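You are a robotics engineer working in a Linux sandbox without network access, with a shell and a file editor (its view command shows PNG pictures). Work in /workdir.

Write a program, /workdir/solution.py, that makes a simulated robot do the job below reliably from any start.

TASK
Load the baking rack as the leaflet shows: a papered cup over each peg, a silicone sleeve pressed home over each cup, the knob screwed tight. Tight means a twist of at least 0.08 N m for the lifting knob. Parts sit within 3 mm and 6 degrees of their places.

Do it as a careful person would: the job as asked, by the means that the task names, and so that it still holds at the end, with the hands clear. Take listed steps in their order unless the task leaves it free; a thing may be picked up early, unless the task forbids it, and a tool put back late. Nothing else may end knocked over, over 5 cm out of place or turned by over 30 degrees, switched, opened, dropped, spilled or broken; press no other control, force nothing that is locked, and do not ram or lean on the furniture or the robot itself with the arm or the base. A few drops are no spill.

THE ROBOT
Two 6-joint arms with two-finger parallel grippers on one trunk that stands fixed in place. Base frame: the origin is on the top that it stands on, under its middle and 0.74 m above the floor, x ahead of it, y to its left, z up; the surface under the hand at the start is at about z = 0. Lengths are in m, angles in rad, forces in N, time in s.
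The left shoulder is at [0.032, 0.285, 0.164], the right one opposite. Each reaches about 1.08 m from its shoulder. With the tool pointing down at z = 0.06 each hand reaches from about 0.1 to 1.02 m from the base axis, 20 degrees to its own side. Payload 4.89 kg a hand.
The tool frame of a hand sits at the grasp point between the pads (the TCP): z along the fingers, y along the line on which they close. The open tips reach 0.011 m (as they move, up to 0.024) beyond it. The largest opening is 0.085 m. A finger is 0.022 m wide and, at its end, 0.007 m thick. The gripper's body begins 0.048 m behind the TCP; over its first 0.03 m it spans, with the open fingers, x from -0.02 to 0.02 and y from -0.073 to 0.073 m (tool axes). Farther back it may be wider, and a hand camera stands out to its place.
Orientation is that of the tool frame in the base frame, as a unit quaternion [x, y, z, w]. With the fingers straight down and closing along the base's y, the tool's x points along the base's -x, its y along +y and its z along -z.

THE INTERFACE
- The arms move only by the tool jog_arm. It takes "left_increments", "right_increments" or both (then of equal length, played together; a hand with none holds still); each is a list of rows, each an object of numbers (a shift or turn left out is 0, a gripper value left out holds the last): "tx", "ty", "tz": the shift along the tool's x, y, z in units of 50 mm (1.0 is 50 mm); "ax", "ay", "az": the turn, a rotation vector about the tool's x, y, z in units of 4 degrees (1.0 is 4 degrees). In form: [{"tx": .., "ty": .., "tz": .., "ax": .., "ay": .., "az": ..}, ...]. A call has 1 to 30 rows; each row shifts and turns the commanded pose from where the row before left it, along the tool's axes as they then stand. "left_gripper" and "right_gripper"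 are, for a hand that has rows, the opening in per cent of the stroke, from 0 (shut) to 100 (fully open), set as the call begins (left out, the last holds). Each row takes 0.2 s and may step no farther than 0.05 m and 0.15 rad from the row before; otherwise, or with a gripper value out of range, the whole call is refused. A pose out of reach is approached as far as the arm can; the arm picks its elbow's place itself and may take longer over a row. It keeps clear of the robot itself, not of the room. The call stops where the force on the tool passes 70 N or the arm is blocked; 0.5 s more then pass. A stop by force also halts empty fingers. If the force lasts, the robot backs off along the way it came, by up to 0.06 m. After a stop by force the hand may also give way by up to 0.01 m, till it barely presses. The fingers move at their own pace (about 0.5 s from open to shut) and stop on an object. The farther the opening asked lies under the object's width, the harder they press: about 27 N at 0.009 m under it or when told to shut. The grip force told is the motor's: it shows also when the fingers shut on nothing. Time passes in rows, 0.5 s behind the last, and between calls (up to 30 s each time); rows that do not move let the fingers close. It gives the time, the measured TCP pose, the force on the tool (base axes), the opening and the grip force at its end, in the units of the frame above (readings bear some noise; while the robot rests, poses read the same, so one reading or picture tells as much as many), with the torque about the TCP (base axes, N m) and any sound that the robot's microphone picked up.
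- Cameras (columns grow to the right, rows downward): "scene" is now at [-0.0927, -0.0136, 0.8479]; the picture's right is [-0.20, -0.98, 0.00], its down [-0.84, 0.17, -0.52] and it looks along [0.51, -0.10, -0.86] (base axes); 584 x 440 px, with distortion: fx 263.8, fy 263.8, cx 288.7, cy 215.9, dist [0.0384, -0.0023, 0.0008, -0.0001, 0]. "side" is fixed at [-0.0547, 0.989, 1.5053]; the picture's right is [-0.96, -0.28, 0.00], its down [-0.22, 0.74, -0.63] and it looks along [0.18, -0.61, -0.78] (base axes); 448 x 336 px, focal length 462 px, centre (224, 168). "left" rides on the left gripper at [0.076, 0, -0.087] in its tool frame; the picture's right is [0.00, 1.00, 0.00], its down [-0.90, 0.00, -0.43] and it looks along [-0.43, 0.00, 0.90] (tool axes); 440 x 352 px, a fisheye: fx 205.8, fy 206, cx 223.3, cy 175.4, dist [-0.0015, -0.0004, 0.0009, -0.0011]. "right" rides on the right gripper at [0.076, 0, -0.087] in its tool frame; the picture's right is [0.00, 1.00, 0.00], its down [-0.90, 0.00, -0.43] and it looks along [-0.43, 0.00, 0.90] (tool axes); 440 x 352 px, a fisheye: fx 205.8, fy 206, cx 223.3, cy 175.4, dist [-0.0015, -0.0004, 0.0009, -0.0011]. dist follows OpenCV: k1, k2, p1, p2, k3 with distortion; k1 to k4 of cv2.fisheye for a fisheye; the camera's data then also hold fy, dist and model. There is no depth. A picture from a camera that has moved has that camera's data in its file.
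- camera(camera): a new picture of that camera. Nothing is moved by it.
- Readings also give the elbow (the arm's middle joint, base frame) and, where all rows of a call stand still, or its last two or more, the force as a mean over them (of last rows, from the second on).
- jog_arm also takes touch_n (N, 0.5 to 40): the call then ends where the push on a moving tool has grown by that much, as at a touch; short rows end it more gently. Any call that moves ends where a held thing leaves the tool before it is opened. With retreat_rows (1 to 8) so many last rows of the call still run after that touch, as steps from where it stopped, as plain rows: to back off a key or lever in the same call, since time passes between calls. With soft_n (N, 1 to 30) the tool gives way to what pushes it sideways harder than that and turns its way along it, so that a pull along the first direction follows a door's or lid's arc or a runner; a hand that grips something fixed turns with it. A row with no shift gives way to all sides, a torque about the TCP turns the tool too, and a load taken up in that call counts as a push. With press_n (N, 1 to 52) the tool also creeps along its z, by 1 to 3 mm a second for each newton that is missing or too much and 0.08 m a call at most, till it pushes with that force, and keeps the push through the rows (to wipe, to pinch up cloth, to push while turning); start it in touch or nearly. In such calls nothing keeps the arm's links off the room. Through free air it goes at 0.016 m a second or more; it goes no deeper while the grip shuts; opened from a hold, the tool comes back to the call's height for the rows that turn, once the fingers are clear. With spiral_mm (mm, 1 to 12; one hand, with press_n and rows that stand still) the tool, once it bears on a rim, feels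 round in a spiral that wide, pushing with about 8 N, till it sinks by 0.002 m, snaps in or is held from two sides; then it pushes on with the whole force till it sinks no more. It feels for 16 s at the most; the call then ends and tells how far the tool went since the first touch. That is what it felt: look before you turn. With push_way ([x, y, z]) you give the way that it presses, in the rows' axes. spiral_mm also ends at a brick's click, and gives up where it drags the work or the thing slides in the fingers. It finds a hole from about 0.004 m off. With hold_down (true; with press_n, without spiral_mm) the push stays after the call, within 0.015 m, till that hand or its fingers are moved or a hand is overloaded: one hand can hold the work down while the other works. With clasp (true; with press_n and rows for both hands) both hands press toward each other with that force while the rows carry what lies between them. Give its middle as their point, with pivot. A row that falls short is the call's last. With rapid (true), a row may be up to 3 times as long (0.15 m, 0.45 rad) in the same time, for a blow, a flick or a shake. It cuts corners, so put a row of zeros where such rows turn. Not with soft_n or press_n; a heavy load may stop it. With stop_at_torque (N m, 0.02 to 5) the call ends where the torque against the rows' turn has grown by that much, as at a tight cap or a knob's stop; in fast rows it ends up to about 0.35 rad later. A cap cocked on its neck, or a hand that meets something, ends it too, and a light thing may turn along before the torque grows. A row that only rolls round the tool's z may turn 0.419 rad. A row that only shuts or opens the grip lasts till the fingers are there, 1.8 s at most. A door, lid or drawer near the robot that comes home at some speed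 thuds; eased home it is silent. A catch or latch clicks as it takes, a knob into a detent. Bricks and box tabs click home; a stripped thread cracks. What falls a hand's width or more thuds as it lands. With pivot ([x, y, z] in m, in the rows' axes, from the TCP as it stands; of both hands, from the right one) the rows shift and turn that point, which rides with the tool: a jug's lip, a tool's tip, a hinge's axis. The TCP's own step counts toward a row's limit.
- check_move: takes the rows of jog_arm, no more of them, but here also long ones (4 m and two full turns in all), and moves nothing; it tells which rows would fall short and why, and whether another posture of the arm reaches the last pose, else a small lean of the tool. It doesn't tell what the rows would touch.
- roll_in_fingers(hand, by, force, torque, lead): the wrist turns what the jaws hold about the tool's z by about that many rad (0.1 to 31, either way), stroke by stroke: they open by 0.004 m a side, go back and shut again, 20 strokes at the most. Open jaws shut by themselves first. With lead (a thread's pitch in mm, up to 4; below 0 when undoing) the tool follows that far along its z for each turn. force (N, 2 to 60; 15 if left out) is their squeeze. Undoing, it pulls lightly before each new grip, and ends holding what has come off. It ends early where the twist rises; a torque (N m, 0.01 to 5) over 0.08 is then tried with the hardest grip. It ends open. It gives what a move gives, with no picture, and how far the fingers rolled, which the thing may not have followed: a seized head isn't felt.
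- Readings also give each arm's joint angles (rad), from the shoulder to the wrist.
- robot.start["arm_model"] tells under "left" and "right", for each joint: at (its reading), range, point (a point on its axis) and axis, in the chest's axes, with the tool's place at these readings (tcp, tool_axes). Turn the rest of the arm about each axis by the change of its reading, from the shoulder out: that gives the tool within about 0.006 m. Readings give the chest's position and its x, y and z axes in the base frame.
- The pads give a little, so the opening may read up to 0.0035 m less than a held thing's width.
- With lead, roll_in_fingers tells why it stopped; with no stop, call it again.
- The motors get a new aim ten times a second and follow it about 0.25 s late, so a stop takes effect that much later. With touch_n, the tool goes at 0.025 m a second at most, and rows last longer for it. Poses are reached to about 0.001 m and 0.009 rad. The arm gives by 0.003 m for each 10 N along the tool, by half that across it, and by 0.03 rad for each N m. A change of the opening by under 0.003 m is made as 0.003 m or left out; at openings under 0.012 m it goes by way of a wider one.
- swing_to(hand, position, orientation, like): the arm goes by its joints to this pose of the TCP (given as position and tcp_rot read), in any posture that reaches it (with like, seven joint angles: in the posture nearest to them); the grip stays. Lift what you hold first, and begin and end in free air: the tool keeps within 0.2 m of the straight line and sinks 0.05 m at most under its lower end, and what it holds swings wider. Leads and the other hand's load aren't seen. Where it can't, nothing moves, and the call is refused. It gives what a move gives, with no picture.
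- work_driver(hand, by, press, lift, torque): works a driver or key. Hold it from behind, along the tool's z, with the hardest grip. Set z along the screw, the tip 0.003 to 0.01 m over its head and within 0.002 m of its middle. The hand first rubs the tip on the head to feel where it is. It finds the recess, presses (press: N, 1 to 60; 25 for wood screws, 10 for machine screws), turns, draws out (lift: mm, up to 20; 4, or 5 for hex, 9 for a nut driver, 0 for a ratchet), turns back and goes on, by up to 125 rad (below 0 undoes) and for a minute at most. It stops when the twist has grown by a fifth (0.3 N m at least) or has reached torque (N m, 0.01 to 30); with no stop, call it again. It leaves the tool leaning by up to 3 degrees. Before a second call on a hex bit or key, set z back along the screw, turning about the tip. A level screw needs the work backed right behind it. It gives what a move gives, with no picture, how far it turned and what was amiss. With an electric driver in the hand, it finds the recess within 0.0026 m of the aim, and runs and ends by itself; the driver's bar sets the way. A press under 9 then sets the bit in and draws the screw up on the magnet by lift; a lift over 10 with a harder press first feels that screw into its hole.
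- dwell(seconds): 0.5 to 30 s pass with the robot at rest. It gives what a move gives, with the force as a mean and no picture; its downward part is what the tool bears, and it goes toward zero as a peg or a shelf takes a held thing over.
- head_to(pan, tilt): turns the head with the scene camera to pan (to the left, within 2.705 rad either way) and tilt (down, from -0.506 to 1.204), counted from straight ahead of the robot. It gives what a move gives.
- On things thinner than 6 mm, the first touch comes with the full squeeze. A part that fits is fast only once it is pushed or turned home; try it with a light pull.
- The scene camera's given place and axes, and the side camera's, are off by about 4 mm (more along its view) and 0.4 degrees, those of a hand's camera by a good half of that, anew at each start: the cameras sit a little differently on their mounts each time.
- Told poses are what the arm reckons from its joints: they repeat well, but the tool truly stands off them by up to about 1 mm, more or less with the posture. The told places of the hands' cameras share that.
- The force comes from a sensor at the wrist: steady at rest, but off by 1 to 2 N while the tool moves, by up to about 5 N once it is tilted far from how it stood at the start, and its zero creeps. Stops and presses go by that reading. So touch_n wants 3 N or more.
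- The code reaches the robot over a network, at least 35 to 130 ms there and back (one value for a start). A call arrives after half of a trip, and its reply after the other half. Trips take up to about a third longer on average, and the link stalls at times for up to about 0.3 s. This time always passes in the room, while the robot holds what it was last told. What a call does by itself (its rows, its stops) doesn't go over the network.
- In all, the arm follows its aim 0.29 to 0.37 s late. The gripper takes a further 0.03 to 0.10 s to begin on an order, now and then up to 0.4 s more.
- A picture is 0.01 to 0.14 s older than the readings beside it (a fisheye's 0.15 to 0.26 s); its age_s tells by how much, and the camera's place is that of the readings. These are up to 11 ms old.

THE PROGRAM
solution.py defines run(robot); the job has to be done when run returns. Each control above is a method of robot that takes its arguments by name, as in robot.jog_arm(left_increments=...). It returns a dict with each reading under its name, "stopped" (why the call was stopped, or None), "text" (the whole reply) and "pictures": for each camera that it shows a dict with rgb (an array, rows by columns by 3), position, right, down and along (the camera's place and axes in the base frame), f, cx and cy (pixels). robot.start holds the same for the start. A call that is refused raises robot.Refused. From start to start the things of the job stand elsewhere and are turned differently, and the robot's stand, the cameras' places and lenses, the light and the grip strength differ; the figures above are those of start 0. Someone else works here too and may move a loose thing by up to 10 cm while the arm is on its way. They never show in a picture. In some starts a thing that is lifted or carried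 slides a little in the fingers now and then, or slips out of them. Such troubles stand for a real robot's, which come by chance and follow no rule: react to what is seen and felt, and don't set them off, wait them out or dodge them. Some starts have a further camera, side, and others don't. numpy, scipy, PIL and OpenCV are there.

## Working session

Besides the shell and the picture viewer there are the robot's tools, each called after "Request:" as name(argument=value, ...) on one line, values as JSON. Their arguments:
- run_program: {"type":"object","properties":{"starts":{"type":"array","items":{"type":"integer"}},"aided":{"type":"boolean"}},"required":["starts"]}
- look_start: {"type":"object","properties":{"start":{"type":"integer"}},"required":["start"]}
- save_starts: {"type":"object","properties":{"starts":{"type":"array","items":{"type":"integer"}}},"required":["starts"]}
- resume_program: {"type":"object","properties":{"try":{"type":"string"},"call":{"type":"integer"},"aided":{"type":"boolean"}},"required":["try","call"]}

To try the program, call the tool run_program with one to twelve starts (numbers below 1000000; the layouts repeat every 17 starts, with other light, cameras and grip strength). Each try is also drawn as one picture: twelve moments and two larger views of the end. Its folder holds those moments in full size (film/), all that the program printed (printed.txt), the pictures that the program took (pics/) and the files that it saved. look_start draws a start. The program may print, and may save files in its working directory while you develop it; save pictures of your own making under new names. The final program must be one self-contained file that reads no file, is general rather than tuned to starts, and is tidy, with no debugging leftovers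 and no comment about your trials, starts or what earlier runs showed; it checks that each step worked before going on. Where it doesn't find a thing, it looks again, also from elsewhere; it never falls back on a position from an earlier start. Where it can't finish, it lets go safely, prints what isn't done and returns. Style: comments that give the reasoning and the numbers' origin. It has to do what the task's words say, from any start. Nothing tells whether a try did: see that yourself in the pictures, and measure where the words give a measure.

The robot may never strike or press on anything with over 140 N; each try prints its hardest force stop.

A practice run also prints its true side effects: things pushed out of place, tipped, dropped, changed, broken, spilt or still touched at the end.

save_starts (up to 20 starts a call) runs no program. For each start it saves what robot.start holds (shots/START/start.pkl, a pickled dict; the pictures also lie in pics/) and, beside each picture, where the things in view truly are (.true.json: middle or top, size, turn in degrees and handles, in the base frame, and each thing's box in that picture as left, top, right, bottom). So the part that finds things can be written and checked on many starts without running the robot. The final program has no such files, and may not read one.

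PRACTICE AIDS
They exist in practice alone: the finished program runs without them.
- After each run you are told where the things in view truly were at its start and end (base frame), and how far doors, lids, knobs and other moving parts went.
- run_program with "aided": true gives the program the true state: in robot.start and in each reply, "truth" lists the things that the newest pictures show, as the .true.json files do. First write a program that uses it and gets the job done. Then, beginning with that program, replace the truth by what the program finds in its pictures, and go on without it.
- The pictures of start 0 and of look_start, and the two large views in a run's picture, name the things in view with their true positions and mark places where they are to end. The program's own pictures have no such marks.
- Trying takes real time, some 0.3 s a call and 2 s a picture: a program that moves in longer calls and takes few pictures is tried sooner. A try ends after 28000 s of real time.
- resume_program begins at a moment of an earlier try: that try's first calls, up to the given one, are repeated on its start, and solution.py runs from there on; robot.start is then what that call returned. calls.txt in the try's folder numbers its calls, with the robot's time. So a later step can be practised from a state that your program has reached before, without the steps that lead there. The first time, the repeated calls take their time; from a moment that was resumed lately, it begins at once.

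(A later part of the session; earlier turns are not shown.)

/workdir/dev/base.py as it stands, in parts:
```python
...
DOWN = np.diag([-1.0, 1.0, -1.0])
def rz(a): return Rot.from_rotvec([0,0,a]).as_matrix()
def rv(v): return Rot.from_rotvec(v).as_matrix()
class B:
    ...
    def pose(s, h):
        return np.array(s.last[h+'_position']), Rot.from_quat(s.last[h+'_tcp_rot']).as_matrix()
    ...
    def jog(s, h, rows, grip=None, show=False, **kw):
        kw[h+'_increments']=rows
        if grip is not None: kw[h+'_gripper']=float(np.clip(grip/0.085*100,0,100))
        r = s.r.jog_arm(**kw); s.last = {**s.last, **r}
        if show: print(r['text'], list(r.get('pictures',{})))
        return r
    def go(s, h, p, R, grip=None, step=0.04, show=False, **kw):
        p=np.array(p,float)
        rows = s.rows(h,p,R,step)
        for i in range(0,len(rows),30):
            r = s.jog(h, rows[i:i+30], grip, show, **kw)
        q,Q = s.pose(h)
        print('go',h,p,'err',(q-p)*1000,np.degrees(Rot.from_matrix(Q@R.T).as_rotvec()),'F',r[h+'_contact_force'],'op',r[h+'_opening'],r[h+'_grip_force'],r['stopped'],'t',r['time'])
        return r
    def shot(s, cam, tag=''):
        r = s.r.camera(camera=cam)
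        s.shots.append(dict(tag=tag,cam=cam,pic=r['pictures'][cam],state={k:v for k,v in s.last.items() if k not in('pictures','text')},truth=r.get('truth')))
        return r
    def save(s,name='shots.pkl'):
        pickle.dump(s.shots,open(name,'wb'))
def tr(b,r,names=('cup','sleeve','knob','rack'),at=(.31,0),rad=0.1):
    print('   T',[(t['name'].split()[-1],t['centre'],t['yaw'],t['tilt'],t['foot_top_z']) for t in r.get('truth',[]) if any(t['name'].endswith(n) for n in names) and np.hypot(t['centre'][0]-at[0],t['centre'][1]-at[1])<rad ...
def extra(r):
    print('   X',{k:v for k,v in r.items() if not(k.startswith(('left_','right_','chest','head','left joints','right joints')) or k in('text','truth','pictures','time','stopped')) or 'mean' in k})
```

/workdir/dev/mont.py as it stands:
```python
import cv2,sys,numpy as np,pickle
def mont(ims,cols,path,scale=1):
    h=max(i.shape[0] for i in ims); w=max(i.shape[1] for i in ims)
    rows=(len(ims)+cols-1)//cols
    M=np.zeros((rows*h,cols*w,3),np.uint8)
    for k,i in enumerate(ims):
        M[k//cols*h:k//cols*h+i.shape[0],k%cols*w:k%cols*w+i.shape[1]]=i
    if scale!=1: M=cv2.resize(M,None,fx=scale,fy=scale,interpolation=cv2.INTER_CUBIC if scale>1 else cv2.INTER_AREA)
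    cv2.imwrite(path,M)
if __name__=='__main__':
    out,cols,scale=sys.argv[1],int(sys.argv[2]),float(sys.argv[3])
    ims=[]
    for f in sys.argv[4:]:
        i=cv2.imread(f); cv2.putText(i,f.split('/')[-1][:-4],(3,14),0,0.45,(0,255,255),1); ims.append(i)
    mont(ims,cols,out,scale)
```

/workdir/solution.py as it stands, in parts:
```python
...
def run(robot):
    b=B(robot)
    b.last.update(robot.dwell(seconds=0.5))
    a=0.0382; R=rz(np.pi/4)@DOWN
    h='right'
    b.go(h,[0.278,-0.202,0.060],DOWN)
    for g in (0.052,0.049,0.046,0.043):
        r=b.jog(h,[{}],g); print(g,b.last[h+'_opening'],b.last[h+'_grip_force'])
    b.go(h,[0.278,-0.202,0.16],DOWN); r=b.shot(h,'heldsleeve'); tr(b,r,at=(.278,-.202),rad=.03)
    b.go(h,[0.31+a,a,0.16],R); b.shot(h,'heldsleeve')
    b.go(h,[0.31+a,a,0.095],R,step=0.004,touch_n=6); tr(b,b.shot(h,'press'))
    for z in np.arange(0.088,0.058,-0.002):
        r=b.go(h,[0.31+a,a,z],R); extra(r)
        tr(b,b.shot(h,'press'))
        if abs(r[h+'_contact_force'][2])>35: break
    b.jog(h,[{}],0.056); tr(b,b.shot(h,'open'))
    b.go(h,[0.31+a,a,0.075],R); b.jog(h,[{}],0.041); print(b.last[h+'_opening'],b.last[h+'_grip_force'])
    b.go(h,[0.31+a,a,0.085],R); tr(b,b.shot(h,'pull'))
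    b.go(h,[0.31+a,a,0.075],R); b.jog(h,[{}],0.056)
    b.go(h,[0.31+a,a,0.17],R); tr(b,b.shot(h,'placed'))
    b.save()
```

Request:
resume_program(try="runs/003_start4", call=20, aided=true)

```text
start 4: the program ran to its end; ended at 59 s after 52 calls; force stops 0; side effects: none; picture: runs/004_start4/film.png
truly, at the start (base frame, m): papered shot cup middle [0.38, 0.147, 0.039], turned -105.0 degrees; papered shot cup middle [0.421, 0.225, 0.039], turned -174.0 degrees; papered shot cup middle [0.327, 0.366, 0.019], turned 167.0 degrees; papered shot cup middle [0.35, 0.26, 0.039], turned -3.0 degrees; silicone sleeve middle [0.278, -0.202, 0.037], turned -97.0 degrees; silicone sleeve middle [0.411, -0.248, 0.037], turned -163.0 degrees; silicone sleeve middle [0.17, -0.232, 0.031], turned 70.0 degrees; silicone sleeve middle [0.167, -0.092, 0.031], turned -54.0 degrees; lifting knob middle [0.342, -0.136, 0.022], turned -123.0 degrees; baking rack leaflet middle [0.613, 0.031, 0.133], turned -88.0 degrees; baking rack middle [0.31, 0.0, 0.061], turned -90.0 degrees; baking work board middle [0.31, 0.0, 0.006], turned -90.0 degrees
truly, at the end (base frame, m): papered shot cup middle [0.348, 0.039, 0.048], turned -59.0 degrees; papered shot cup middle [0.421, 0.225, 0.039], turned -174.0 degrees; papered shot cup middle [0.327, 0.366, 0.019], turned 167.0 degrees; papered shot cup middle [0.35, 0.26, 0.039], turned -3.0 degrees; silicone sleeve middle [0.279, -0.201, 0.037], turned -98.0 degrees; silicone sleeve middle [0.411, -0.248, 0.037], turned -163.0 degrees; silicone sleeve middle [0.17, -0.232, 0.031], turned 70.0 degrees; silicone sleeve middle [0.167, -0.092, 0.031], turned -54.0 degrees; lifting knob middle [0.342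, -0.136, 0.022], turned -123.0 degrees; baking rack middle [0.31, 0.0, 0.061], turned -90.0 degrees; baking work board middle [0.31, 0.0, 0.006], turned -90.0 degrees; baking rack leaflet middle [0.613, 0.031, 0.133], turned -88.0 degrees
   T [('cup', [0.348, 0.039, 0.048], -59.0, 0, [0.021, 0.076]), ('rack', [0.31, 0.0, 0.061], -90.0, 0, [0.011, 0.111])]
go right [0.3482 0.0382 0.07  ] err [ 0.7 -0.5 -0.2] [-0.2739 -0.2375 -0.4393] F [-0.8, 0.0, -0.3] op 0.0432 0.2 None t 46.8
   X {}
   T [('cup', [0.348, 0.039, 0.048], -59.0, 0, [0.021, 0.076]), ('rack', [0.31, 0.0, 0.061], -90.0, 0, [0.011, 0.111])]
go right [0.3482 0.0382 0.068 ] err [-0.7  0.3  0.3] [0.2298 0.3432 0.0282] F [0.3, -0.3, -0.4] op 0.0432 0.1 None t 47.7
   X {}
   T [('cup', [0.348, 0.039, 0.048], -59.0, 0, [0.021, 0.076]), ('rack', [0.31, 0.0, 0.061], -90.0, 0, [0.011, 0.111])]
go right [0.3482 0.0382 0.066 ] err [0.3 0.4 0.3] [-0.1241 -0.2995  0.178 ] F [0.0, -0.2, -0.8] op 0.0432 0.0 None t 48.7
   X {}
   T [('cup', [0.348, 0.039, 0.048], -59.0, 0, [0.021, 0.076]), ('rack', [0.31, 0.0, 0.061], -90.0, 0, [0.011, 0.111])]
go right [0.3482 0.0382 0.064 ] err [-0.5 -0.6  0. ] [-0.1241 -0.2995  0.178 ] F [-0.1, -0.6, -0.3] op 0.0432 0.1 None t 49.6
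   X {}
   T [('cup', [0.348, 0.039, 0.048], -59.0, 0, [0.021, 0.076]), ('rack', [0.31, 0.0, 0.061], -90.0, 0, [0.011, 0.111])]
go right [0.3482 0.0382 0.062 ] err [0.5 0.6 0.2] [ 0.23    0.3434 -0.4393] F [-0.7, 0.6, -0.5] op 0.0432 0.0 None t 50.5
   X {}
   T [('cup', [0.348, 0.039, 0.048], -59.0, 0, [0.021, 0.076]), ('rack', [0.31, 0.0, 0.061], -90.0, 0, [0.011, 0.111])]
go right [0.3482 0.0382 0.06  ] err [-0.4 -0.7 -0.1] [-0.1936  0.1679  0.178 ] F [-0.2, -0.8, -0.6] op 0.0432 0.1 None t 51.5
   X {}
   T [('cup', [0.348, 0.039, 0.048], -59.0, 0, [0.021, 0.076]), ('rack', [0.31, 0.0, 0.061], -90.0, 0, [0.011, 0.111])]
   T [('cup', [0.348, 0.039, 0.048], -59.0, 0, [0.021, 0.076]), ('rack', [0.31, 0.0, 0.061], -90.0, 0, [0.011, 0.111])]
go right [0.3482 0.0382 0.075 ] err [ 0.3  0.3 -0.4] [-0.124  -0.2993  0.134 ] F [-0.9, 0.0, -1.2] op 0.0561 0.1 None t 53.5
0.0413 0.1
go right [0.3482 0.0382 0.085 ] err [ 0.3  0.2 -0.3] [0.2738 0.2375 0.178 ] F [-0.2, -0.9, -0.6] op 0.0413 0.0 None t 55.5
   T [('cup', [0.348, 0.039, 0.048], -59.0, 0, [0.021, 0.076]), ('rack', [0.31, 0.0, 0.061], -90.0, 0, [0.011, 0.111])]
go right [0.3482 0.0382 0.075 ] err [-0.7 -0.2  0.2] [-0.1679 -0.1936 -0.3332] F [-0.1, -0.5, 0.2] op 0.0413 0.2 None t 56.4
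go right [0.3482 0.0382 0.17  ] err [ 0.1 -0.2  0.3] [-0.0877  0.2118  0.178 ] F [-0.3, 0.0, -1.4] op 0.0561 0.1 None t 58.8
   T [('cup', [0.348, 0.039, 0.048], -59.0, 0, [0.021, 0.076]), ('rack', [0.31, 0.0, 0.061], -90.0, 0, [0.011, 0.111])]
```

```bash
cd /workdir; head -12 runs/004_start4/printed.txt | cut -c1-200; python3 - <<'EOF'
import pickle,sys,cv2
sys.path.insert(0,'dev')
from mont import mont
S=pickle.load(open('runs/003_start4/shots.pkl','rb'))
print([(i,s['tag']) for i,s in enumerate(S)])
ims=[s['pic']['rgb'][100:352,100:340,::-1] for s in S if s['tag'] in('heldcup','heldsleeve','placed','knob','heldknob','end')]
mont(ims,6,'v/a.png',1.3)
EOF
```

```text
go right [ 0.278 -0.202  0.06 ] err [-0.4  0.  -0.3] [0.     0.1146 0.    ] F [-0.3, 0.0, -0.6] op 0.07 0.1 None t 24.1
0.052 0.0521 0.0
0.049 0.0492 0.1
0.046 0.0459 0.0
0.043 0.0436 0.5
go right [ 0.278 -0.202  0.16 ] err [ 0.4  0.3 -0.2] [0. 0. 0.] F [-0.1, -0.8, -0.5] op 0.0432 0.1 None t 31.0
   T [('sleeve', [0.279, -0.201, 0.037], -98.0, 0, [0.011, 0.062])]
go right [0.3482 0.0382 0.16  ] err [-0.1  0.6 -0.4] [-0.4052  0.0801 -0.2273] F [-0.4, -0.4, -0.4] op 0.0432 0.0 None t 33.2
go right [0.3482 0.0382 0.095 ] err [-0.1  0.5  0.5] [ 0.2375 -0.2738  0.178 ] F [0.0, 0.7, -0.6] op 0.0432 0.0 None t 37.3
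   T [('cup', [0.348, 0.039, 0.048], -59.0, 0, [0.021, 0.076]), ('rack', [0.31, 0.0, 0.061], -90.0, 0, [0.011, 0.111])]
go right [0.3482 0.0382 0.088 ] err [ 0.4 -0.4 -0.1] [0.1679 0.1936 0.178 ] F [0.1, -1.2, -0.2] op 0.0432 0.1 None t 38.3
   X {}
[(0, 'pre'), (1, 'heldcup'), (2, 'heldcup'), (3, 'seated'), (4, 'placed'), (5, 'pre'), (6, 'heldsleeve'), (7, 'heldsleeve'), (8, 'press'), (9, 'press'), (10, 'press'), (11, 'placed'), (12, 'knob'), (13, 'knob'), (14, 'heldknob'), (15, 'heldknob'), (16, 'touch'), (17, 'spiral'), (18, 'rolled'), (19, 'rolled'), (20, 'rolled'), (21, 'end')]
```

View /workdir/v/a.png

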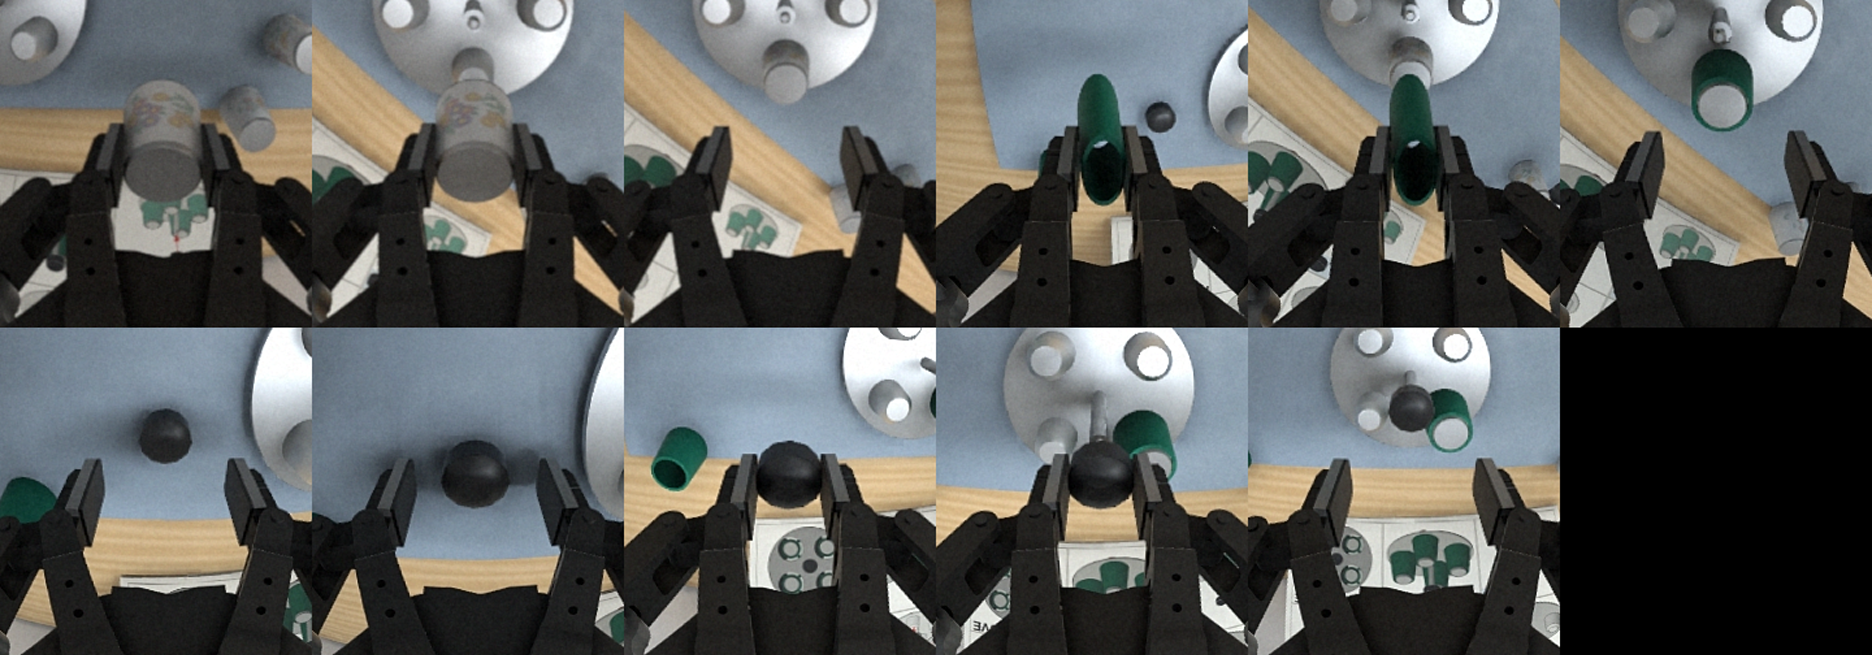

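```bash
cd /workdir; sed -i 's/for g in (0.052,0.049,0.046,0.043):/for g in (0.046,0.043,0.040,0.037):/; s/b.jog(h,\[{}\],0.041)/b.jog(h,[{}],0.036)/' solution.py; sed -i "s/def extra(r):/def extra(r):\n    if not {k for k in r if not(k.startswith(('left_','right_','chest','head','left joints','right joints')) or k in('text','truth','pictures','time','stopped'))}: return/" solution.py dev/base.py
```

```text
(no output)
```

Request:
resume_program(try="runs/003_start4", call=20, aided=true)

```text
start 4: the program ran to its end; ended at 60 s after 52 calls; force stops 0; side effects: none; picture: runs/005_start4/film.png
truly, at the start (base frame, m): papered shot cup middle [0.38, 0.147, 0.039], turned -105.0 degrees; papered shot cup middle [0.421, 0.225, 0.039], turned -174.0 degrees; papered shot cup middle [0.327, 0.366, 0.019], turned 167.0 degrees; papered shot cup middle [0.35, 0.26, 0.039], turned -3.0 degrees; silicone sleeve middle [0.278, -0.202, 0.037], turned -97.0 degrees; silicone sleeve middle [0.411, -0.248, 0.037], turned -163.0 degrees; silicone sleeve middle [0.17, -0.232, 0.031], turned 70.0 degrees; silicone sleeve middle [0.167, -0.092, 0.031], turned -54.0 degrees; lifting knob middle [0.342, -0.136, 0.022], turned -123.0 degrees; baking rack leaflet middle [0.613, 0.031, 0.133], turned -88.0 degrees; baking rack middle [0.31, 0.0, 0.061], turned -90.0 degrees; baking work board middle [0.31, 0.0, 0.006], turned -90.0 degrees
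truly, at the end (base frame, m): papered shot cup middle [0.348, 0.039, 0.048], turned -55.0 degrees; papered shot cup middle [0.421, 0.225, 0.039], turned -174.0 degrees; papered shot cup middle [0.327, 0.366, 0.019], turned 167.0 degrees; papered shot cup middle [0.35, 0.26, 0.039], turned -3.0 degrees; silicone sleeve middle [0.341, -0.012, 0.057], turned -78.0 degrees; silicone sleeve middle [0.411, -0.248, 0.037], turned -163.0 degrees; silicone sleeve middle [0.17, -0.232, 0.031], turned 70.0 degrees; silicone sleeve middle [0.167, -0.092, 0.031], turned -54.0 degrees; lifting knob middle [0.342, -0.136, 0.022], turned -123.0 degrees; baking rack middle [0.31, 0.0, 0.061], turned -90.0 degrees; baking work board middle [0.31, 0.0, 0.006], turned -90.0 degrees; baking rack leaflet middle [0.613, 0.031, 0.133], turned -88.0 degrees
] F [-0.1, -1.7, 6.0] op 0.038 41.4 None t 47.5
   T [('cup', [0.349, 0.039, 0.048], -56.0, 0, [0.021, 0.076]), ('sleeve', [0.34, -0.008, 0.06], -78.0, 36, [0.023, 0.097]), ('rack', [0.31, 0.0, 0.061], -90.0, 0, [0.011, 0.111])]
go right [0.3482 0.0382 0.066 ] err [0.  0.  2.8] [0.2118 0.0877 0.178 ] F [-0.8, -2.6, 11.0] op 0.038 41.2 None t 48.4
   T [('cup', [0.349, 0.039, 0.048], -56.0, 0, [0.02, 0.076]), ('sleeve', [0.34, -0.009, 0.057], -77.0, 42, [0.02, 0.094]), ('rack', [0.31, 0.0, 0.061], -90.0, 0, [0.011, 0.111])]
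go right [0.3482 0.0382 0.064 ] err [0.  0.2 4.6] [-0.1679 -0.1936 -0.0776] F [-4.0, -4.4, 23.0] op 0.038 41.0 None t 49.4
   T [('cup', [0.349, 0.039, 0.048], -56.0, 0, [0.02, 0.076]), ('sleeve', [0.34, -0.009, 0.057], -77.0, 42, [0.02, 0.094]), ('rack', [0.31, 0.0, 0.061], -90.0, 0, [0.011, 0.111])]
go right [0.3482 0.0382 0.062 ] err [ 1.1  1.  -3.4] [ 0.1936 -0.1679 -0.0776] F [-1.4, 0.1, 13.3] op 0.0403 21.3 None t 50.9
   T [('cup', [0.349, 0.039, 0.048], -56.0, 0, [0.021, 0.076]), ('sleeve', [0.34, -0.01, 0.057], -77.0, 42, [0.02, 0.094]), ('rack', [0.31, 0.0, 0.061], -90.0, 0, [0.011, 0.111])]
go right [0.3482 0.0382 0.06  ] err [ 0.1 -0.1 -1.6] [-0.1059 -0.0439 -0.0776] F [0.8, 0.1, 8.9] op 0.0403 21.6 None t 51.8
   T [('cup', [0.348, 0.038, 0.048], -56.0, 0, [0.021, 0.076]), ('sleeve', [0.34, -0.011, 0.057], -77.0, 41, [0.02, 0.094]), ('rack', [0.31, 0.0, 0.061], -90.0, 0, [0.011, 0.111])]
   T [('cup', [0.348, 0.038, 0.048], -56.0, 0, [0.021, 0.076]), ('sleeve', [0.34, -0.011, 0.057], -77.0, 41, [0.02, 0.094]), ('rack', [0.31, 0.0, 0.061], -90.0, 0, [0.011, 0.111])]
go right [0.3482 0.0382 0.075 ] err [-1.  -0.4 -3.9] [-0.1059 -0.0439 -0.0776] F [0.5, -0.3, -0.6] op 0.0568 0.1 None t 54.3
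0.0376 21.0
go right [0.3482 0.0382 0.085 ] err [-0.3 -0.1  0.1] [-0.1059 -0.0439 -0.0776] F [-0.7, -0.7, -1.0] op 0.0376 21.0 None t 56.5
   T [('cup', [0.348, 0.038, 0.062], -56.0, 0, [0.035, 0.09]), ('sleeve', [0.341, -0.012, 0.057], -78.0, 41, [0.02, 0.094]), ('rack', [0.31, 0.0, 0.061], -90.0, 0, [0.011, 0.111])]
go right [0.3482 0.0382 0.075 ] err [ 0.6 -0.3 -0.3] [0.1679 0.1936 0.2838] F [-0.8, -0.2, -1.3] op 0.0376 20.9 None t 57.4
go right [0.3482 0.0382 0.17  ] err [-0.7  0.4  0.4] [-0.2995  0.1241 -0.0776] F [0.4, -0.1, -0.5] op 0.0561 0.0 None t 60.2
   T [('cup', [0.348, 0.039, 0.048], -55.0, 0, [0.021, 0.076]), ('sleeve', [0.341, -0.012, 0.057], -78.0, 41, [0.02, 0.094]), ('rack', [0.31, 0.0, 0.061], -90.0, 0, [0.011, 0.111])]
```

```bash
cd /workdir; sed -e "s/, ('rack'.*//" runs/005_start4/printed.txt | cut -c1-230
```

```text
go right [ 0.278 -0.202  0.06 ] err [-0.5  0.  -0.4] [0.     0.1146 0.    ] F [-0.1, -0.2, -0.5] op 0.07 0.1 None t 24.1
0.046 0.0459 0.1
0.043 0.0436 1.4
0.04 0.0399 0.6
0.037 0.0376 2.1
go right [ 0.278 -0.202  0.16 ] err [0.1 0.  0.1] [0. 0. 0.] F [0.1, -0.4, -0.9] op 0.0373 0.9 None t 30.2
   T [('sleeve', [0.278, -0.202, 0.13], -98.0, 0, [0.104, 0.155])]
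go right [0.3482 0.0382 0.16  ] err [-0.5  0.7 -0.5] [-0.3614 -0.0257  0.0282] F [0.0, 0.1, -0.7] op 0.037 0.1 None t 32.3
go right [0.3482 0.0382 0.095 ] err [0.2 0.2 0.8] [ 0.2555 -0.0182  0.0282] F [-0.4, 0.2, -0.9] op 0.037 0.0 None t 36.4
   T [('cup', [0.349, 0.039, 0.048], -60.0, 0, [0.021, 0.076]), ('sleeve', [0.34, -0.001, 0.067], -66.0, 24, [0.033, 0.102])
go right [0.3482 0.0382 0.088 ] err [ 0.   0.4 -0.9] [ 0.2555 -0.0182  0.0282] F [-0.4, -0.2, -0.3] op 0.037 0.0 None t 37.4
   T [('cup', [0.348, 0.039, 0.048], -60.0, 0, [0.021, 0.076]), ('sleeve', [0.339, -0.001, 0.067], -66.0, 24, [0.033, 0.101])
go right [0.3482 0.0382 0.086 ] err [0.4 0.4 0.3] [-0.2117 -0.0877  0.0282] F [-0.2, -0.9, -0.6] op 0.037 0.0 None t 38.3
   T [('cup', [0.348, 0.039, 0.048], -60.0, 0, [0.021, 0.076]), ('sleeve', [0.339, -0.001, 0.067], -66.0, 24, [0.033, 0.101])
go right [0.3482 0.0382 0.084 ] err [-0.5 -0.6  0.1] [-0.1678 -0.1935  0.0282] F [0.1, -0.9, -0.9] op 0.037 0.4 None t 39.2
   T [('cup', [0.348, 0.039, 0.048], -59.0, 0, [0.021, 0.076]), ('sleeve', [0.339, -0.002, 0.066], -67.0, 27, [0.031, 0.1])
go right [0.3482 0.0382 0.082 ] err [0.4 0.4 0.3] [0.186  0.4491 0.0282] F [-0.6, -0.1, -1.1] op 0.037 0.0 None t 40.2
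   T [('cup', [0.349, 0.039, 0.048], -59.0, 0, [0.021, 0.076]), ('sleeve', [0.339, -0.002, 0.066], -69.0, 27, [0.031, 0.1])
go right [0.3482 0.0382 0.08  ] err [-0.7  0.   0.4] [ 0.2555 -0.0182  0.0282] F [0.1, 0.5, -0.2] op 0.037 0.1 None t 41.3
   T [('cup', [0.349, 0.039, 0.048], -58.0, 0, [0.021, 0.076]), ('sleeve', [0.339, -0.003, 0.065], -69.0, 28, [0.03, 0.1])
go right [0.3482 0.0382 0.078 ] err [ 0.5 -0.4 -0.7] [-0.2117 -0.0877  0.0282] F [-0.6, -0.2, -0.9] op 0.037 0.1 None t 42.2
   T [('cup', [0.349, 0.038, 0.048], -58.0, 0, [0.021, 0.076]), ('sleeve', [0.339, -0.005, 0.063], -73.0, 31, [0.027, 0.098])
go right [0.3482 0.0382 0.076 ] err [-0.3 -0.5  0.7] [-0.1678 -0.1935  0.0282] F [0.3, -0.3, -0.5] op 0.037 0.5 None t 43.1
   T [('cup', [0.349, 0.039, 0.048], -58.0, 0, [0.021, 0.076]), ('sleeve', [0.339, -0.005, 0.062], -73.0, 32, [0.027, 0.098])
go right [0.3482 0.0382 0.074 ] err [ 0.7  0.8 -0.4] [ 0.2554 -0.0182 -0.4827] F [-0.4, -0.3, 1.2] op 0.0373 1.1 None t 44.1
   T [('cup', [0.348, 0.039, 0.048], -57.0, 0, [0.021, 0.076]), ('sleeve', [0.339, -0.006, 0.062], -75.0, 33, [0.026, 0.097])
go right [0.3482 0.0382 0.072 ] err [-0.2 -0.1  0.1] [-0.062  -0.1497  0.0282] F [0.1, 0.2, 1.5] op 0.0376 2.6 None t 45.0
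   T [('cup', [0.348, 0.039, 0.048], -56.0, 0, [0.021, 0.076]), ('sleeve', [0.34, -0.007, 0.061], -77.0, 34, [0.025, 0.097])
go right [0.3482 0.0382 0.07  ] err [-0.5 -0.2  0.5] [-0.2812  0.3795  0.0282] F [0.2, -1.0, 2.3] op 0.0376 3.3 None t 45.9
   T [('cup', [0.348, 0.039, 0.048], -56.0, 0, [0.021, 0.076]), ('sleeve', [0.34, -0.007, 0.061], -77.0, 35, [0.024, 0.097])
go right [0.3482 0.0382 0.068 ] err [ 0.  -0.1  0.8] [0.3616 0.0257 0.178 ] F [-0.1, -1.7, 6.0] op 0.038 41.4 None t 47.5
   T [('cup', [0.349, 0.039, 0.048], -56.0, 0, [0.021, 0.076]), ('sleeve', [0.34, -0.008, 0.06], -78.0, 36, [0.023, 0.097])
go right [0.3482 0.0382 0.066 ] err [0.  0.  2.8] [0.2118 0.0877 0.178 ] F [-0.8, -2.6, 11.0] op 0.038 41.2 None t 48.4
   T [('cup', [0.349, 0.039, 0.048], -56.0, 0, [0.02, 0.076]), ('sleeve', [0.34, -0.009, 0.057], -77.0, 42, [0.02, 0.094])
go right [0.3482 0.0382 0.064 ] err [0.  0.2 4.6] [-0.1679 -0.1936 -0.0776] F [-4.0, -4.4, 23.0] op 0.038 41.0 None t 49.4
   T [('cup', [0.349, 0.039, 0.048], -56.0, 0, [0.02, 0.076]), ('sleeve', [0.34, -0.009, 0.057], -77.0, 42, [0.02, 0.094])
go right [0.3482 0.0382 0.062 ] err [ 1.1  1.  -3.4] [ 0.1936 -0.1679 -0.0776] F [-1.4, 0.1, 13.3] op 0.0403 21.3 None t 50.9
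   T [('cup', [0.349, 0.039, 0.048], -56.0, 0, [0.021, 0.076]), ('sleeve', [0.34, -0.01, 0.057], -77.0, 42, [0.02, 0.094])
go right [0.3482 0.0382 0.06  ] err [ 0.1 -0.1 -1.6] [-0.1059 -0.0439 -0.0776] F [0.8, 0.1, 8.9] op 0.0403 21.6 None t 51.8
   T [('cup', [0.348, 0.038, 0.048], -56.0, 0, [0.021, 0.076]), ('sleeve', [0.34, -0.011, 0.057], -77.0, 41, [0.02, 0.094])
   T [('cup', [0.348, 0.038, 0.048], -56.0, 0, [0.021, 0.076]), ('sleeve', [0.34, -0.011, 0.057], -77.0, 41, [0.02, 0.094])
go right [0.3482 0.0382 0.075 ] err [-1.  -0.4 -3.9] [-0.1059 -0.0439 -0.0776] F [0.5, -0.3, -0.6] op 0.0568 0.1 None t 54.3
0.0376 21.0
go right [0.3482 0.0382 0.085 ] err [-0.3 -0.1  0.1] [-0.1059 -0.0439 -0.0776] F [-0.7, -0.7, -1.0] op 0.0376 21.0 None t 56.5
   T [('cup', [0.348, 0.038, 0.062], -56.0, 0, [0.035, 0.09]), ('sleeve', [0.341, -0.012, 0.057], -78.0, 41, [0.02, 0.094])
go right [0.3482 0.0382 0.075 ] err [ 0.6 -0.3 -0.3] [0.1679 0.1936 0.2838] F [-0.8, -0.2, -1.3] op 0.0376 20.9 None t 57.4
go right [0.3482 0.0382 0.17  ] err [-0.7  0.4  0.4] [-0.2995  0.1241 -0.0776] F [0.4, -0.1, -0.5] op 0.0561 0.0 None t 60.2
   T [('cup', [0.348, 0.039, 0.048], -55.0, 0, [0.021, 0.076]), ('sleeve', [0.341, -0.012, 0.057], -78.0, 41, [0.02, 0.094])
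```

```bash
cd /workdir; cat dev/base.py > solution.py; cat >> solution.py <<'EOF'
def run(robot):
    b=B(robot)
    b.last.update(robot.dwell(seconds=0.5))
    a=0.0382; R=rz(np.pi/4)@DOWN
    h='right'
    lean=rv([np.radians(-5.6),0,0])
    def wall(c,ztop,yaw,depth=0.014):
        Z=rz(yaw); Q=Z@lean@DOWN
        tip=np.array([c[0],c[1],ztop-depth])+Z@np.array([0,-0.0191,0])
        return tip-Q[:,2]*0.024,Q
    c=[0.278,-0.202]
    p,Q=wall(c,0.062,0); print(Q[:,2])
    b.go(h,p+[0,0,0.03],Q,0.028); b.shot(h,'above'); b.go(h,p,Q)
    r=b.jog(h,[{}],0.0); print(b.last[h+'_opening'],b.last[h+'_grip_force']); tr(b,b.shot(h,'wall'),at=c,rad=.03)
    b.go(h,p+[0,0,0.1],Q); r=b.shot(h,'heldsleeve'); tr(b,r,at=c,rad=.03)
    c=[0.31+a,a]
    p,Q=wall(c,0.15,np.pi/4); b.go(h,p,Q); tr(b,b.shot(h,'heldsleeve'))
    p,Q=wall(c,0.085,np.pi/4); b.go(h,p,Q,step=0.004,touch_n=4); tr(b,b.shot(h,'press'))
    b.jog(h,[{}],0.018); tr(b,b.shot(h,'open'))
    b.go(h,c+[0.12],R,0.037); tr(b,b.shot(h,'above'))
    b.go(h,c+[0.085],R,step=0.002,touch_n=3); tr(b,b.shot(h,'touch'))
    z0=b.pose(h)[0][2]
    for z in np.arange(z0-0.001,0.08,-0.0015):
        r=b.go(h,c+[z],R); extra(r)
        tr(b,b.shot(h,'press'))
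        if abs(r[h+'_contact_force'][2])>35: break
    b.go(h,c+[0.12],R); tr(b,b.shot(h,'pressed'))
    b.go(h,c+[0.12],R,0.06)
    b.go(h,c+[0.075],R); b.jog(h,[{}],0.0); print(b.last[h+'_opening'],b.last[h+'_grip_force'])
    b.go(h,c+[0.085],R); tr(b,b.shot(h,'pull'))
    b.go(h,c+[0.075],R); b.jog(h,[{}],0.056)
    b.go(h,c+[0.17],R); tr(b,b.shot(h,'placed'))
    b.save()
EOF
```

```text
(no output)
```

Request:
resume_program(try="runs/003_start4", call=20, aided=true)

```text
start 4: the program ran to its end; ended at 55 s after 41 calls; force stops 0; side effects: none; picture: runs/006_start4/film.png
truly, at the start (base frame, m): papered shot cup middle [0.38, 0.147, 0.039], turned -105.0 degrees; papered shot cup middle [0.421, 0.225, 0.039], turned -174.0 degrees; papered shot cup middle [0.327, 0.366, 0.019], turned 167.0 degrees; papered shot cup middle [0.35, 0.26, 0.039], turned -3.0 degrees; silicone sleeve middle [0.278, -0.202, 0.037], turned -97.0 degrees; silicone sleeve middle [0.411, -0.248, 0.037], turned -163.0 degrees; silicone sleeve middle [0.17, -0.232, 0.031], turned 70.0 degrees; silicone sleeve middle [0.167, -0.092, 0.031], turned -54.0 degrees; lifting knob middle [0.342, -0.136, 0.022], turned -123.0 degrees; baking rack leaflet middle [0.613, 0.031, 0.133], turned -88.0 degrees; baking rack middle [0.31, 0.0, 0.061], turned -90.0 degrees; baking work board middle [0.31, 0.0, 0.006], turned -90.0 degrees
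truly, at the end (base frame, m): papered shot cup middle [0.348, 0.038, 0.048], turned -59.0 degrees; papered shot cup middle [0.421, 0.225, 0.039], turned -174.0 degrees; papered shot cup middle [0.327, 0.366, 0.019], turned 167.0 degrees; papered shot cup middle [0.35, 0.26, 0.039], turned -3.0 degrees; silicone sleeve middle [0.348, 0.038, 0.046], turned -61.0 degrees; silicone sleeve middle [0.411, -0.248, 0.037], turned -163.0 degrees; silicone sleeve middle [0.17, -0.232, 0.031], turned 70.0 degrees; silicone sleeve middle [0.167, -0.092, 0.031], turned -54.0 degrees; lifting knob middle [0.342, -0.136, 0.022], turned -123.0 degrees; baking rack middle [0.31, 0.0, 0.061], turned -90.0 degrees; baking work board middle [0.31, 0.0, 0.006], turned -90.0 degrees; baking rack leaflet middle [0.613, 0.031, 0.133], turned -88.0 degrees
.039, 0.048], -59.0, 0, [0.02, 0.076]), ('sleeve', [0.348, 0.04, 0.047], -62.0, 1, [0.021, 0.073]), ('rack', [0.31, 0.0, 0.061], -90.0, 0, [0.011, 0.111])]
go right [0.3482 0.0382 0.0903] err [-0.1  0.3  3.2] [ 0.5113 -0.0363 -0.0776] F [-1.8, -0.6, 18.5] op 0.038 4.7 None t 43.8
   X {'heard': 'snap'}
   T [('cup', [0.348, 0.039, 0.048], -59.0, 0, [0.02, 0.076]), ('sleeve', [0.348, 0.04, 0.046], -62.0, 1, [0.02, 0.072]), ('rack', [0.31, 0.0, 0.061], -90.0, 0, [0.011, 0.111])]
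go right [0.3482 0.0382 0.0888] err [-0.3  0.5  4.3] [ 0.5113 -0.0363 -0.0776] F [-4.0, 0.7, 29.6] op 0.0389 8.6 None t 44.7
   T [('cup', [0.348, 0.039, 0.048], -59.0, 0, [0.02, 0.075]), ('sleeve', [0.348, 0.04, 0.046], -62.0, 1, [0.02, 0.072]), ('rack', [0.31, 0.0, 0.061], -90.0, 0, [0.011, 0.111])]
go right [0.3482 0.0382 0.0873] err [-0.3  1.2  5.4] [-0.0438  0.1059  0.2838] F [-10.4, -0.6, 44.5] op 0.0403 13.8 None t 45.6
   T [('cup', [0.348, 0.039, 0.048], -59.0, 0, [0.02, 0.075]), ('sleeve', [0.348, 0.04, 0.046], -62.0, 1, [0.02, 0.072]), ('rack', [0.31, 0.0, 0.061], -90.0, 0, [0.011, 0.111])]
go right [0.3482 0.0382 0.12  ] err [  0.3  -2.9 -18.8] [-1.2526 -0.2707  0.178 ] F [0.1, -0.2, -0.3] op 0.037 0.1 stopped in row 1 (right hand): the held thing left the tool; the commanded pose is now the measured one t 46.7
   T [('cup', [0.348, 0.038, 0.048], -59.0, 0, [0.021, 0.076]), ('sleeve', [0.348, 0.038, 0.046], -62.0, 0, [0.021, 0.072]), ('rack', [0.31, 0.0, 0.061], -90.0, 0, [0.011, 0.111])]
go right [0.3482 0.0382 0.12  ] err [-0.1  0.   0.1] [-0.062  -0.1498  0.178 ] F [0.3, -0.9, -0.8] op 0.0601 0.1 None t 48.2
go right [0.3482 0.0382 0.075 ] err [-0.2 -0.2 -0.5] [ 0.1058  0.0438 -0.2273] F [-0.4, -0.5, -0.3] op 0.0601 0.1 None t 49.3
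0.0446 42.6
go right [0.3482 0.0382 0.085 ] err [ 0.7  0.3 -0.1] [-0.1498  0.062   0.178 ] F [-0.1, 0.2, -2.2] op 0.0446 42.6 None t 51.9
   T [('cup', [0.348, 0.038, 0.058], -59.0, 0, [0.03, 0.086]), ('sleeve', [0.348, 0.038, 0.056], -61.0, 0, [0.03, 0.082]), ('rack', [0.31, 0.0, 0.061], -90.0, 0, [0.011, 0.111])]
go right [0.3482 0.0382 0.075 ] err [-0.5 -0.1  0.1] [-0.1498  0.062   0.178 ] F [-0.6, -0.1, -0.4] op 0.0446 42.6 None t 52.8
go right [0.3482 0.0382 0.17  ] err [-0.1 -0.1  0.2] [-0.1059 -0.0439  0.178 ] F [-0.1, -0.1, -1.0] op 0.0564 0.0 None t 55.2
   T [('cup', [0.348, 0.038, 0.048], -59.0, 0, [0.021, 0.076]), ('sleeve', [0.348, 0.038, 0.046], -61.0, 0, [0.021, 0.072]), ('rack', [0.31, 0.0, 0.061], -90.0, 0, [0.011, 0.111])]
```

```bash
cd /workdir; sed -e "s/, ('rack'.*//" runs/006_start4/printed.txt | cut -c1-230 | head -24
```

```text
[ 0.     -0.0976 -0.9952]
go right [ 0.278  -0.2188  0.1019] err [-0.2    -0.342  -0.1855] [-0.1305  0.      0.    ] F [0.3, 0.1, -1.2] op 0.0284 0.0 None t 24.5
go right [ 0.278  -0.2188  0.0719] err [ 0.7     0.058  -0.1855] [-0.1305  0.      0.    ] F [-0.5, -0.6, -0.3] op 0.0284 0.1 None t 25.5
0.0059 42.3
   T [('sleeve', [0.279, -0.202, 0.037], -99.0, 1, [0.011, 0.063])]
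go right [ 0.278  -0.2188  0.1719] err [0.     0.258  0.0145] [-0.0161  0.      0.    ] F [0.0, -0.6, -1.4] op 0.0059 41.0 None t 28.1
   T [('sleeve', [0.278, -0.202, 0.137], -99.0, 2, [0.111, 0.164])]
go right [0.36   0.0264 0.1599] err [-0.7497  0.5497  0.2145] [ 0.1419  0.0135 -0.1792] F [-0.3, -0.4, -0.9] op 0.0059 41.4 None t 30.2
   T [('cup', [0.348, 0.039, 0.048], -59.0, 0, [0.021, 0.076]), ('sleeve', [0.348, 0.039, 0.125], -54.0, 1, [0.099, 0.152])
go right [0.36   0.0264 0.0949] err [ 0.8503 -0.2503  4.9145] [0.123  0.0299 0.3312] F [-0.6, -0.3, -0.3] op 0.0059 41.5 stopped in row 17 (right hand): the force on the tool changed by as much as was asked; the commanded pose now
   T [('cup', [0.348, 0.039, 0.048], -59.0, 0, [0.02, 0.075]), ('sleeve', [0.349, 0.038, 0.065], -54.0, 1, [0.039, 0.092])
   T [('cup', [0.348, 0.039, 0.048], -59.0, 0, [0.02, 0.075]), ('sleeve', [0.348, 0.039, 0.047], -62.0, 0, [0.022, 0.073])
go right [0.3482 0.0382 0.12  ] err [-0.4 -0.4 -0.8] [-0.124  -0.2993 -0.2273] F [-0.4, 0.0, -1.1] op 0.037 0.0 None t 36.5
   T [('cup', [0.348, 0.039, 0.048], -59.0, 0, [0.021, 0.076]), ('sleeve', [0.348, 0.039, 0.048], -62.0, 0, [0.022, 0.073])
go right [0.3482 0.0382 0.085 ] err [ 0.3  0.  10.8] [ 0.      0.     -0.2273] F [-0.4, 0.1, -0.4] op 0.037 0.0 stopped in row 15 (right hand): the force on the tool changed by as much as was asked; the commanded pose now lies on 
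   T [('cup', [0.348, 0.039, 0.048], -59.0, 0, [0.021, 0.076]), ('sleeve', [0.348, 0.039, 0.048], -62.0, 0, [0.022, 0.073])
go right [0.3482 0.0382 0.0948] err [-0.5  0.1  0.7] [ 0.1497 -0.062   0.2838] F [1.3, -0.1, 1.7] op 0.037 0.4 None t 41.0
   T [('cup', [0.348, 0.039, 0.048], -59.0, 0, [0.021, 0.076]), ('sleeve', [0.347, 0.039, 0.048], -61.0, 1, [0.022, 0.073])
go right [0.3482 0.0382 0.0933] err [ 0.3 -0.2  1.6] [ 0.1861  0.4492 -0.0776] F [-1.4, 0.5, 6.2] op 0.0373 1.5 None t 41.9
   T [('cup', [0.348, 0.039, 0.048], -59.0, 0, [0.021, 0.076]), ('sleeve', [0.348, 0.039, 0.047], -62.0, 0, [0.022, 0.073])
go right [0.3482 0.0382 0.0918] err [0.1 0.7 2.8] [ 0.1059  0.0439 -0.0776] F [-1.2, -0.5, 10.7] op 0.0373 1.7 None t 42.9
   T [('cup', [0.348, 0.039, 0.048], -59.0, 0, [0.02, 0.076]), ('sleeve', [0.348, 0.04, 0.047], -62.0, 1, [0.021, 0.073])
go right [0.3482 0.0382 0.0903] err [-0.1  0.3  3.2] [ 0.5113 -0.0363 -0.0776] F [-1.8, -0.6, 18.5] op 0.038 4.7 None t 43.8
   X {'heard': 'snap'}
```

```bash
cd /workdir; sed -n 28,38p runs/006_start4/calls.txt; cat dev/base.py > solution.py; cat >> solution.py <<'EOF'
def run(robot):
    b=B(robot)
    b.last.update(robot.dwell(seconds=0.5))
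    a=0.0382; R=rz(np.pi/4)@DOWN
    h='right'
    c=[0.31+a,a]
    b.go(h,c+[0.12],R,0.062); tr(b,b.shot(h,'above'))
    b.go(h,c+[0.078],R)
    for g in (0.047,0.043,0.039):
        r=b.jog(h,[{}],g); print(g,b.last[h+'_opening'],b.last[h+'_grip_force']); extra(r)
    tr(b,b.shot(h,'gripped'))
    r=b.jog(h,[{}]*8,press_n=22); extra(r); print(b.pose(h)[0],r['stopped'],r[h+'_contact_force'],b.last[h+'_opening'],b.last[h+'_grip_force'])
    tr(b,b.shot(h,'pressed'))
    b.jog(h,[{}],0.06)
    b.go(h,c+[0.17],R); tr(b,b.shot(h,'placed'))
    k=[0.342,-0.136]
    b.go(h,k+[0.17],DOWN)
    b.go(h,k+[0.038],DOWN)
    b.jog(h,[{}],0.0); print(b.last[h+'_opening'],b.last[h+'_grip_force'])
    b.go(h,k+[0.17],DOWN)
    R0=rz(2.2)@DOWN
    b.go(h,[0.31,0,0.145],R0); print(b.last[h+'_joint angles'])
    b.go(h,[0.31,0,0.12],R0,step=0.002,touch_n=4)
    tr(b,b.shot(h,'touch'),('knob','rack'))
    for i in range(12):
        r=b.jog(h,[{'az':4.0}]*14,press_n=12,stop_at_torque=0.12); extra(r)
        print(i,r['time'],b.pose(h)[0],r['stopped'],r[h+'_contact_force'],r[h+'_torque'],b.last[h+'_opening'],b.last[h+'_joint angles'][6])
        tr(b,b.shot(h,'rolled'),('knob','rack'))
        if r['stopped']: break
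        b.jog(h,[{}],0.045)
        p,Q=b.pose(h); w=Rot.from_matrix(Q.T@R0).as_rotvec()
        b.jog(h,[{'az':-5.6}]*10); 
        b.jog(h,[{}],0.0)
    for i in range(3):
        r=b.jog(h,[{'az':0.3}]*20,press_n=20,stop_at_torque=0.15); extra(r)
        print(i,r['time'],b.pose(h)[0],r['stopped'],r[h+'_contact_force'],r[h+'_torque'],b.last[h+'_opening'],b.last[h+'_joint angles'][6])
        tr(b,b.shot(h,'rolled'),('knob','rack'))
        if r['stopped']: break
    b.save()
EOF
```

```text
28 28.1 s camera
29 30.2 s jog_arm
30 30.2 s camera
31 34.5 s jog_arm
32 34.5 s camera
33 35.6 s jog_arm
34 35.6 s camera
35 36.5 s jog_arm
36 36.6 s camera
37 40.1 s jog_arm
38 40.1 s camera
```

Request:
resume_program(try="runs/006_start4", call=34, aided=true)

```text
start 4: the program ran to its end; ended at 150 s after 69 calls; force stops 0; side effects: bake rack is still touched; bake knob is still touched; picture: runs/007_start4/film.png
truly, at the start (base frame, m): papered shot cup middle [0.38, 0.147, 0.039], turned -105.0 degrees; papered shot cup middle [0.421, 0.225, 0.039], turned -174.0 degrees; papered shot cup middle [0.327, 0.366, 0.019], turned 167.0 degrees; papered shot cup middle [0.35, 0.26, 0.039], turned -3.0 degrees; silicone sleeve middle [0.278, -0.202, 0.037], turned -97.0 degrees; silicone sleeve middle [0.411, -0.248, 0.037], turned -163.0 degrees; silicone sleeve middle [0.17, -0.232, 0.031], turned 70.0 degrees; silicone sleeve middle [0.167, -0.092, 0.031], turned -54.0 degrees; lifting knob middle [0.342, -0.136, 0.022], turned -123.0 degrees; baking rack leaflet middle [0.613, 0.031, 0.133], turned -88.0 degrees; baking rack middle [0.31, 0.0, 0.061], turned -90.0 degrees; baking work board middle [0.31, 0.0, 0.006], turned -90.0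 degrees
truly, at the end (base frame, m): papered shot cup middle [0.348, 0.039, 0.048], turned 172.0 degrees; papered shot cup middle [0.421, 0.225, 0.039], turned -174.0 degrees; papered shot cup middle [0.327, 0.366, 0.019], turned 167.0 degrees; papered shot cup middle [0.35, 0.26, 0.039], turned -3.0 degrees; silicone sleeve middle [0.348, 0.039, 0.046], turned 174.0 degrees; silicone sleeve middle [0.411, -0.248, 0.037], turned -163.0 degrees; silicone sleeve middle [0.17, -0.232, 0.031], turned 70.0 degrees; silicone sleeve middle [0.167, -0.092, 0.031], turned -53.0 degrees; lifting knob middle [0.31, 0.0, 0.112], turned 15.0 degrees; baking rack middle [0.31, 0.0, 0.061], turned -90.0 degrees; baking work board middle [0.31, 0.0, 0.006], turned -90.0 degrees; baking rack leaflet middle [0.613, 0.031, 0.133], turned -88.0 degrees
.9 [0.3103 0.0006 0.1286] None [-1.5, -3.7, 12.2] [0.1, 0.11, 0.02] 0.0307 2.464
   T [('knob', [0.31, 0.0, 0.116], -85.0, 0, [0.106, 0.127]), ('rack', [0.31, 0.0, 0.061], -90.0, 0, [0.011, 0.111])]
2 83.3 [0.3101 0.0001 0.123 ] None [-2.5, -2.9, 12.6] [0.01, 0.1, 0.03] 0.0317 2.466
   T [('knob', [0.31, 0.0, 0.116], 51.0, 0, [0.105, 0.126]), ('rack', [0.31, 0.0, 0.061], -90.0, 0, [0.011, 0.111])]
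3 92.7 [0.3102 0.0001 0.1177] None [-2.2, -2.4, 9.7] [-0.06, 0.09, 0.01] 0.0304 2.464
   T [('knob', [0.31, 0.0, 0.115], -173.0, 0, [0.105, 0.126]), ('rack', [0.31, 0.0, 0.061], -90.0, 0, [0.011, 0.111])]
4 101.5 [0.3102 0.0003 0.1129] None [-2.7, -2.6, 12.7] [-0.04, 0.03, 0.03] 0.0317 2.464
   T [('knob', [0.31, 0.0, 0.114], -37.0, 0, [0.104, 0.125]), ('rack', [0.31, 0.0, 0.061], -90.0, 0, [0.011, 0.111])]
5 111.0 [0.3102 0.     0.1075] None [-2.7, -3.3, 12.1] [0.03, 0.09, 0.03] 0.0304 2.466
   T [('knob', [0.31, 0.0, 0.114], 99.0, 0, [0.103, 0.124]), ('rack', [0.31, 0.0, 0.061], -90.0, 0, [0.011, 0.111])]
6 119.9 [0.3102 0.0003 0.1021] None [-2.3, -3.0, 11.7] [-0.02, 0.11, 0.01] 0.0314 2.464
   T [('knob', [0.31, 0.0, 0.113], -125.0, 0, [0.103, 0.124]), ('rack', [0.31, 0.0, 0.061], -90.0, 0, [0.011, 0.111])]
7 128.7 [ 0.3102 -0.0002  0.0889] None [-4.6, -4.3, 12.5] [0.06, -0.24, 0.04] 0.03 2.466
   T [('knob', [0.31, 0.0, 0.113], 8.0, 0, [0.102, 0.123]), ('rack', [0.31, 0.0, 0.061], -90.0, 0, [0.011, 0.111])]
8 138.4 [0.3101 0.0005 0.0841] None [-2.1, -2.6, 10.5] [0.15, -0.03, 0.02] 0.0297 2.466
   T [('knob', [0.31, 0.0, 0.112], 144.0, 0, [0.101, 0.123]), ('rack', [0.31, 0.0, 0.061], -90.0, 0, [0.011, 0.111])]
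   X {'stopped in row 10 (right hand)': 'the torque grew by the amount asked; the commanded pose is now the measured one'}
9 148.0 [0.3101 0.0002 0.08  ] stopped in row 10 (right hand): the torque grew by the amount asked; the commanded pose is now the measured one [0.5, 0.4, -0.4] [0.02, 0.03, -0.13] 0.0333 0.742
   T [('knob', [0.31, 0.0, 0.112], 18.0, 0, [0.101, 0.122]), ('rack', [0.31, 0.0, 0.061], -90.0, 0, [0.011, 0.111])]
   X {'stopped in row 4 (right hand)': 'the torque grew by the amount asked; the commanded pose is now the measured one'}
0 150.1 [0.3103 0.0003 0.08  ] stopped in row 4 (right hand): the torque grew by the amount asked; the commanded pose is now the measured one [-0.6, -1.1, 0.6] [0.15, -0.09, -0.11] 0.0333 0.806
   T [('knob', [0.31, 0.0, 0.112], 15.0, 0, [0.101, 0.122]), ('rack', [0.31, 0.0, 0.061], -90.0, 0, [0.011, 0.111])]
```

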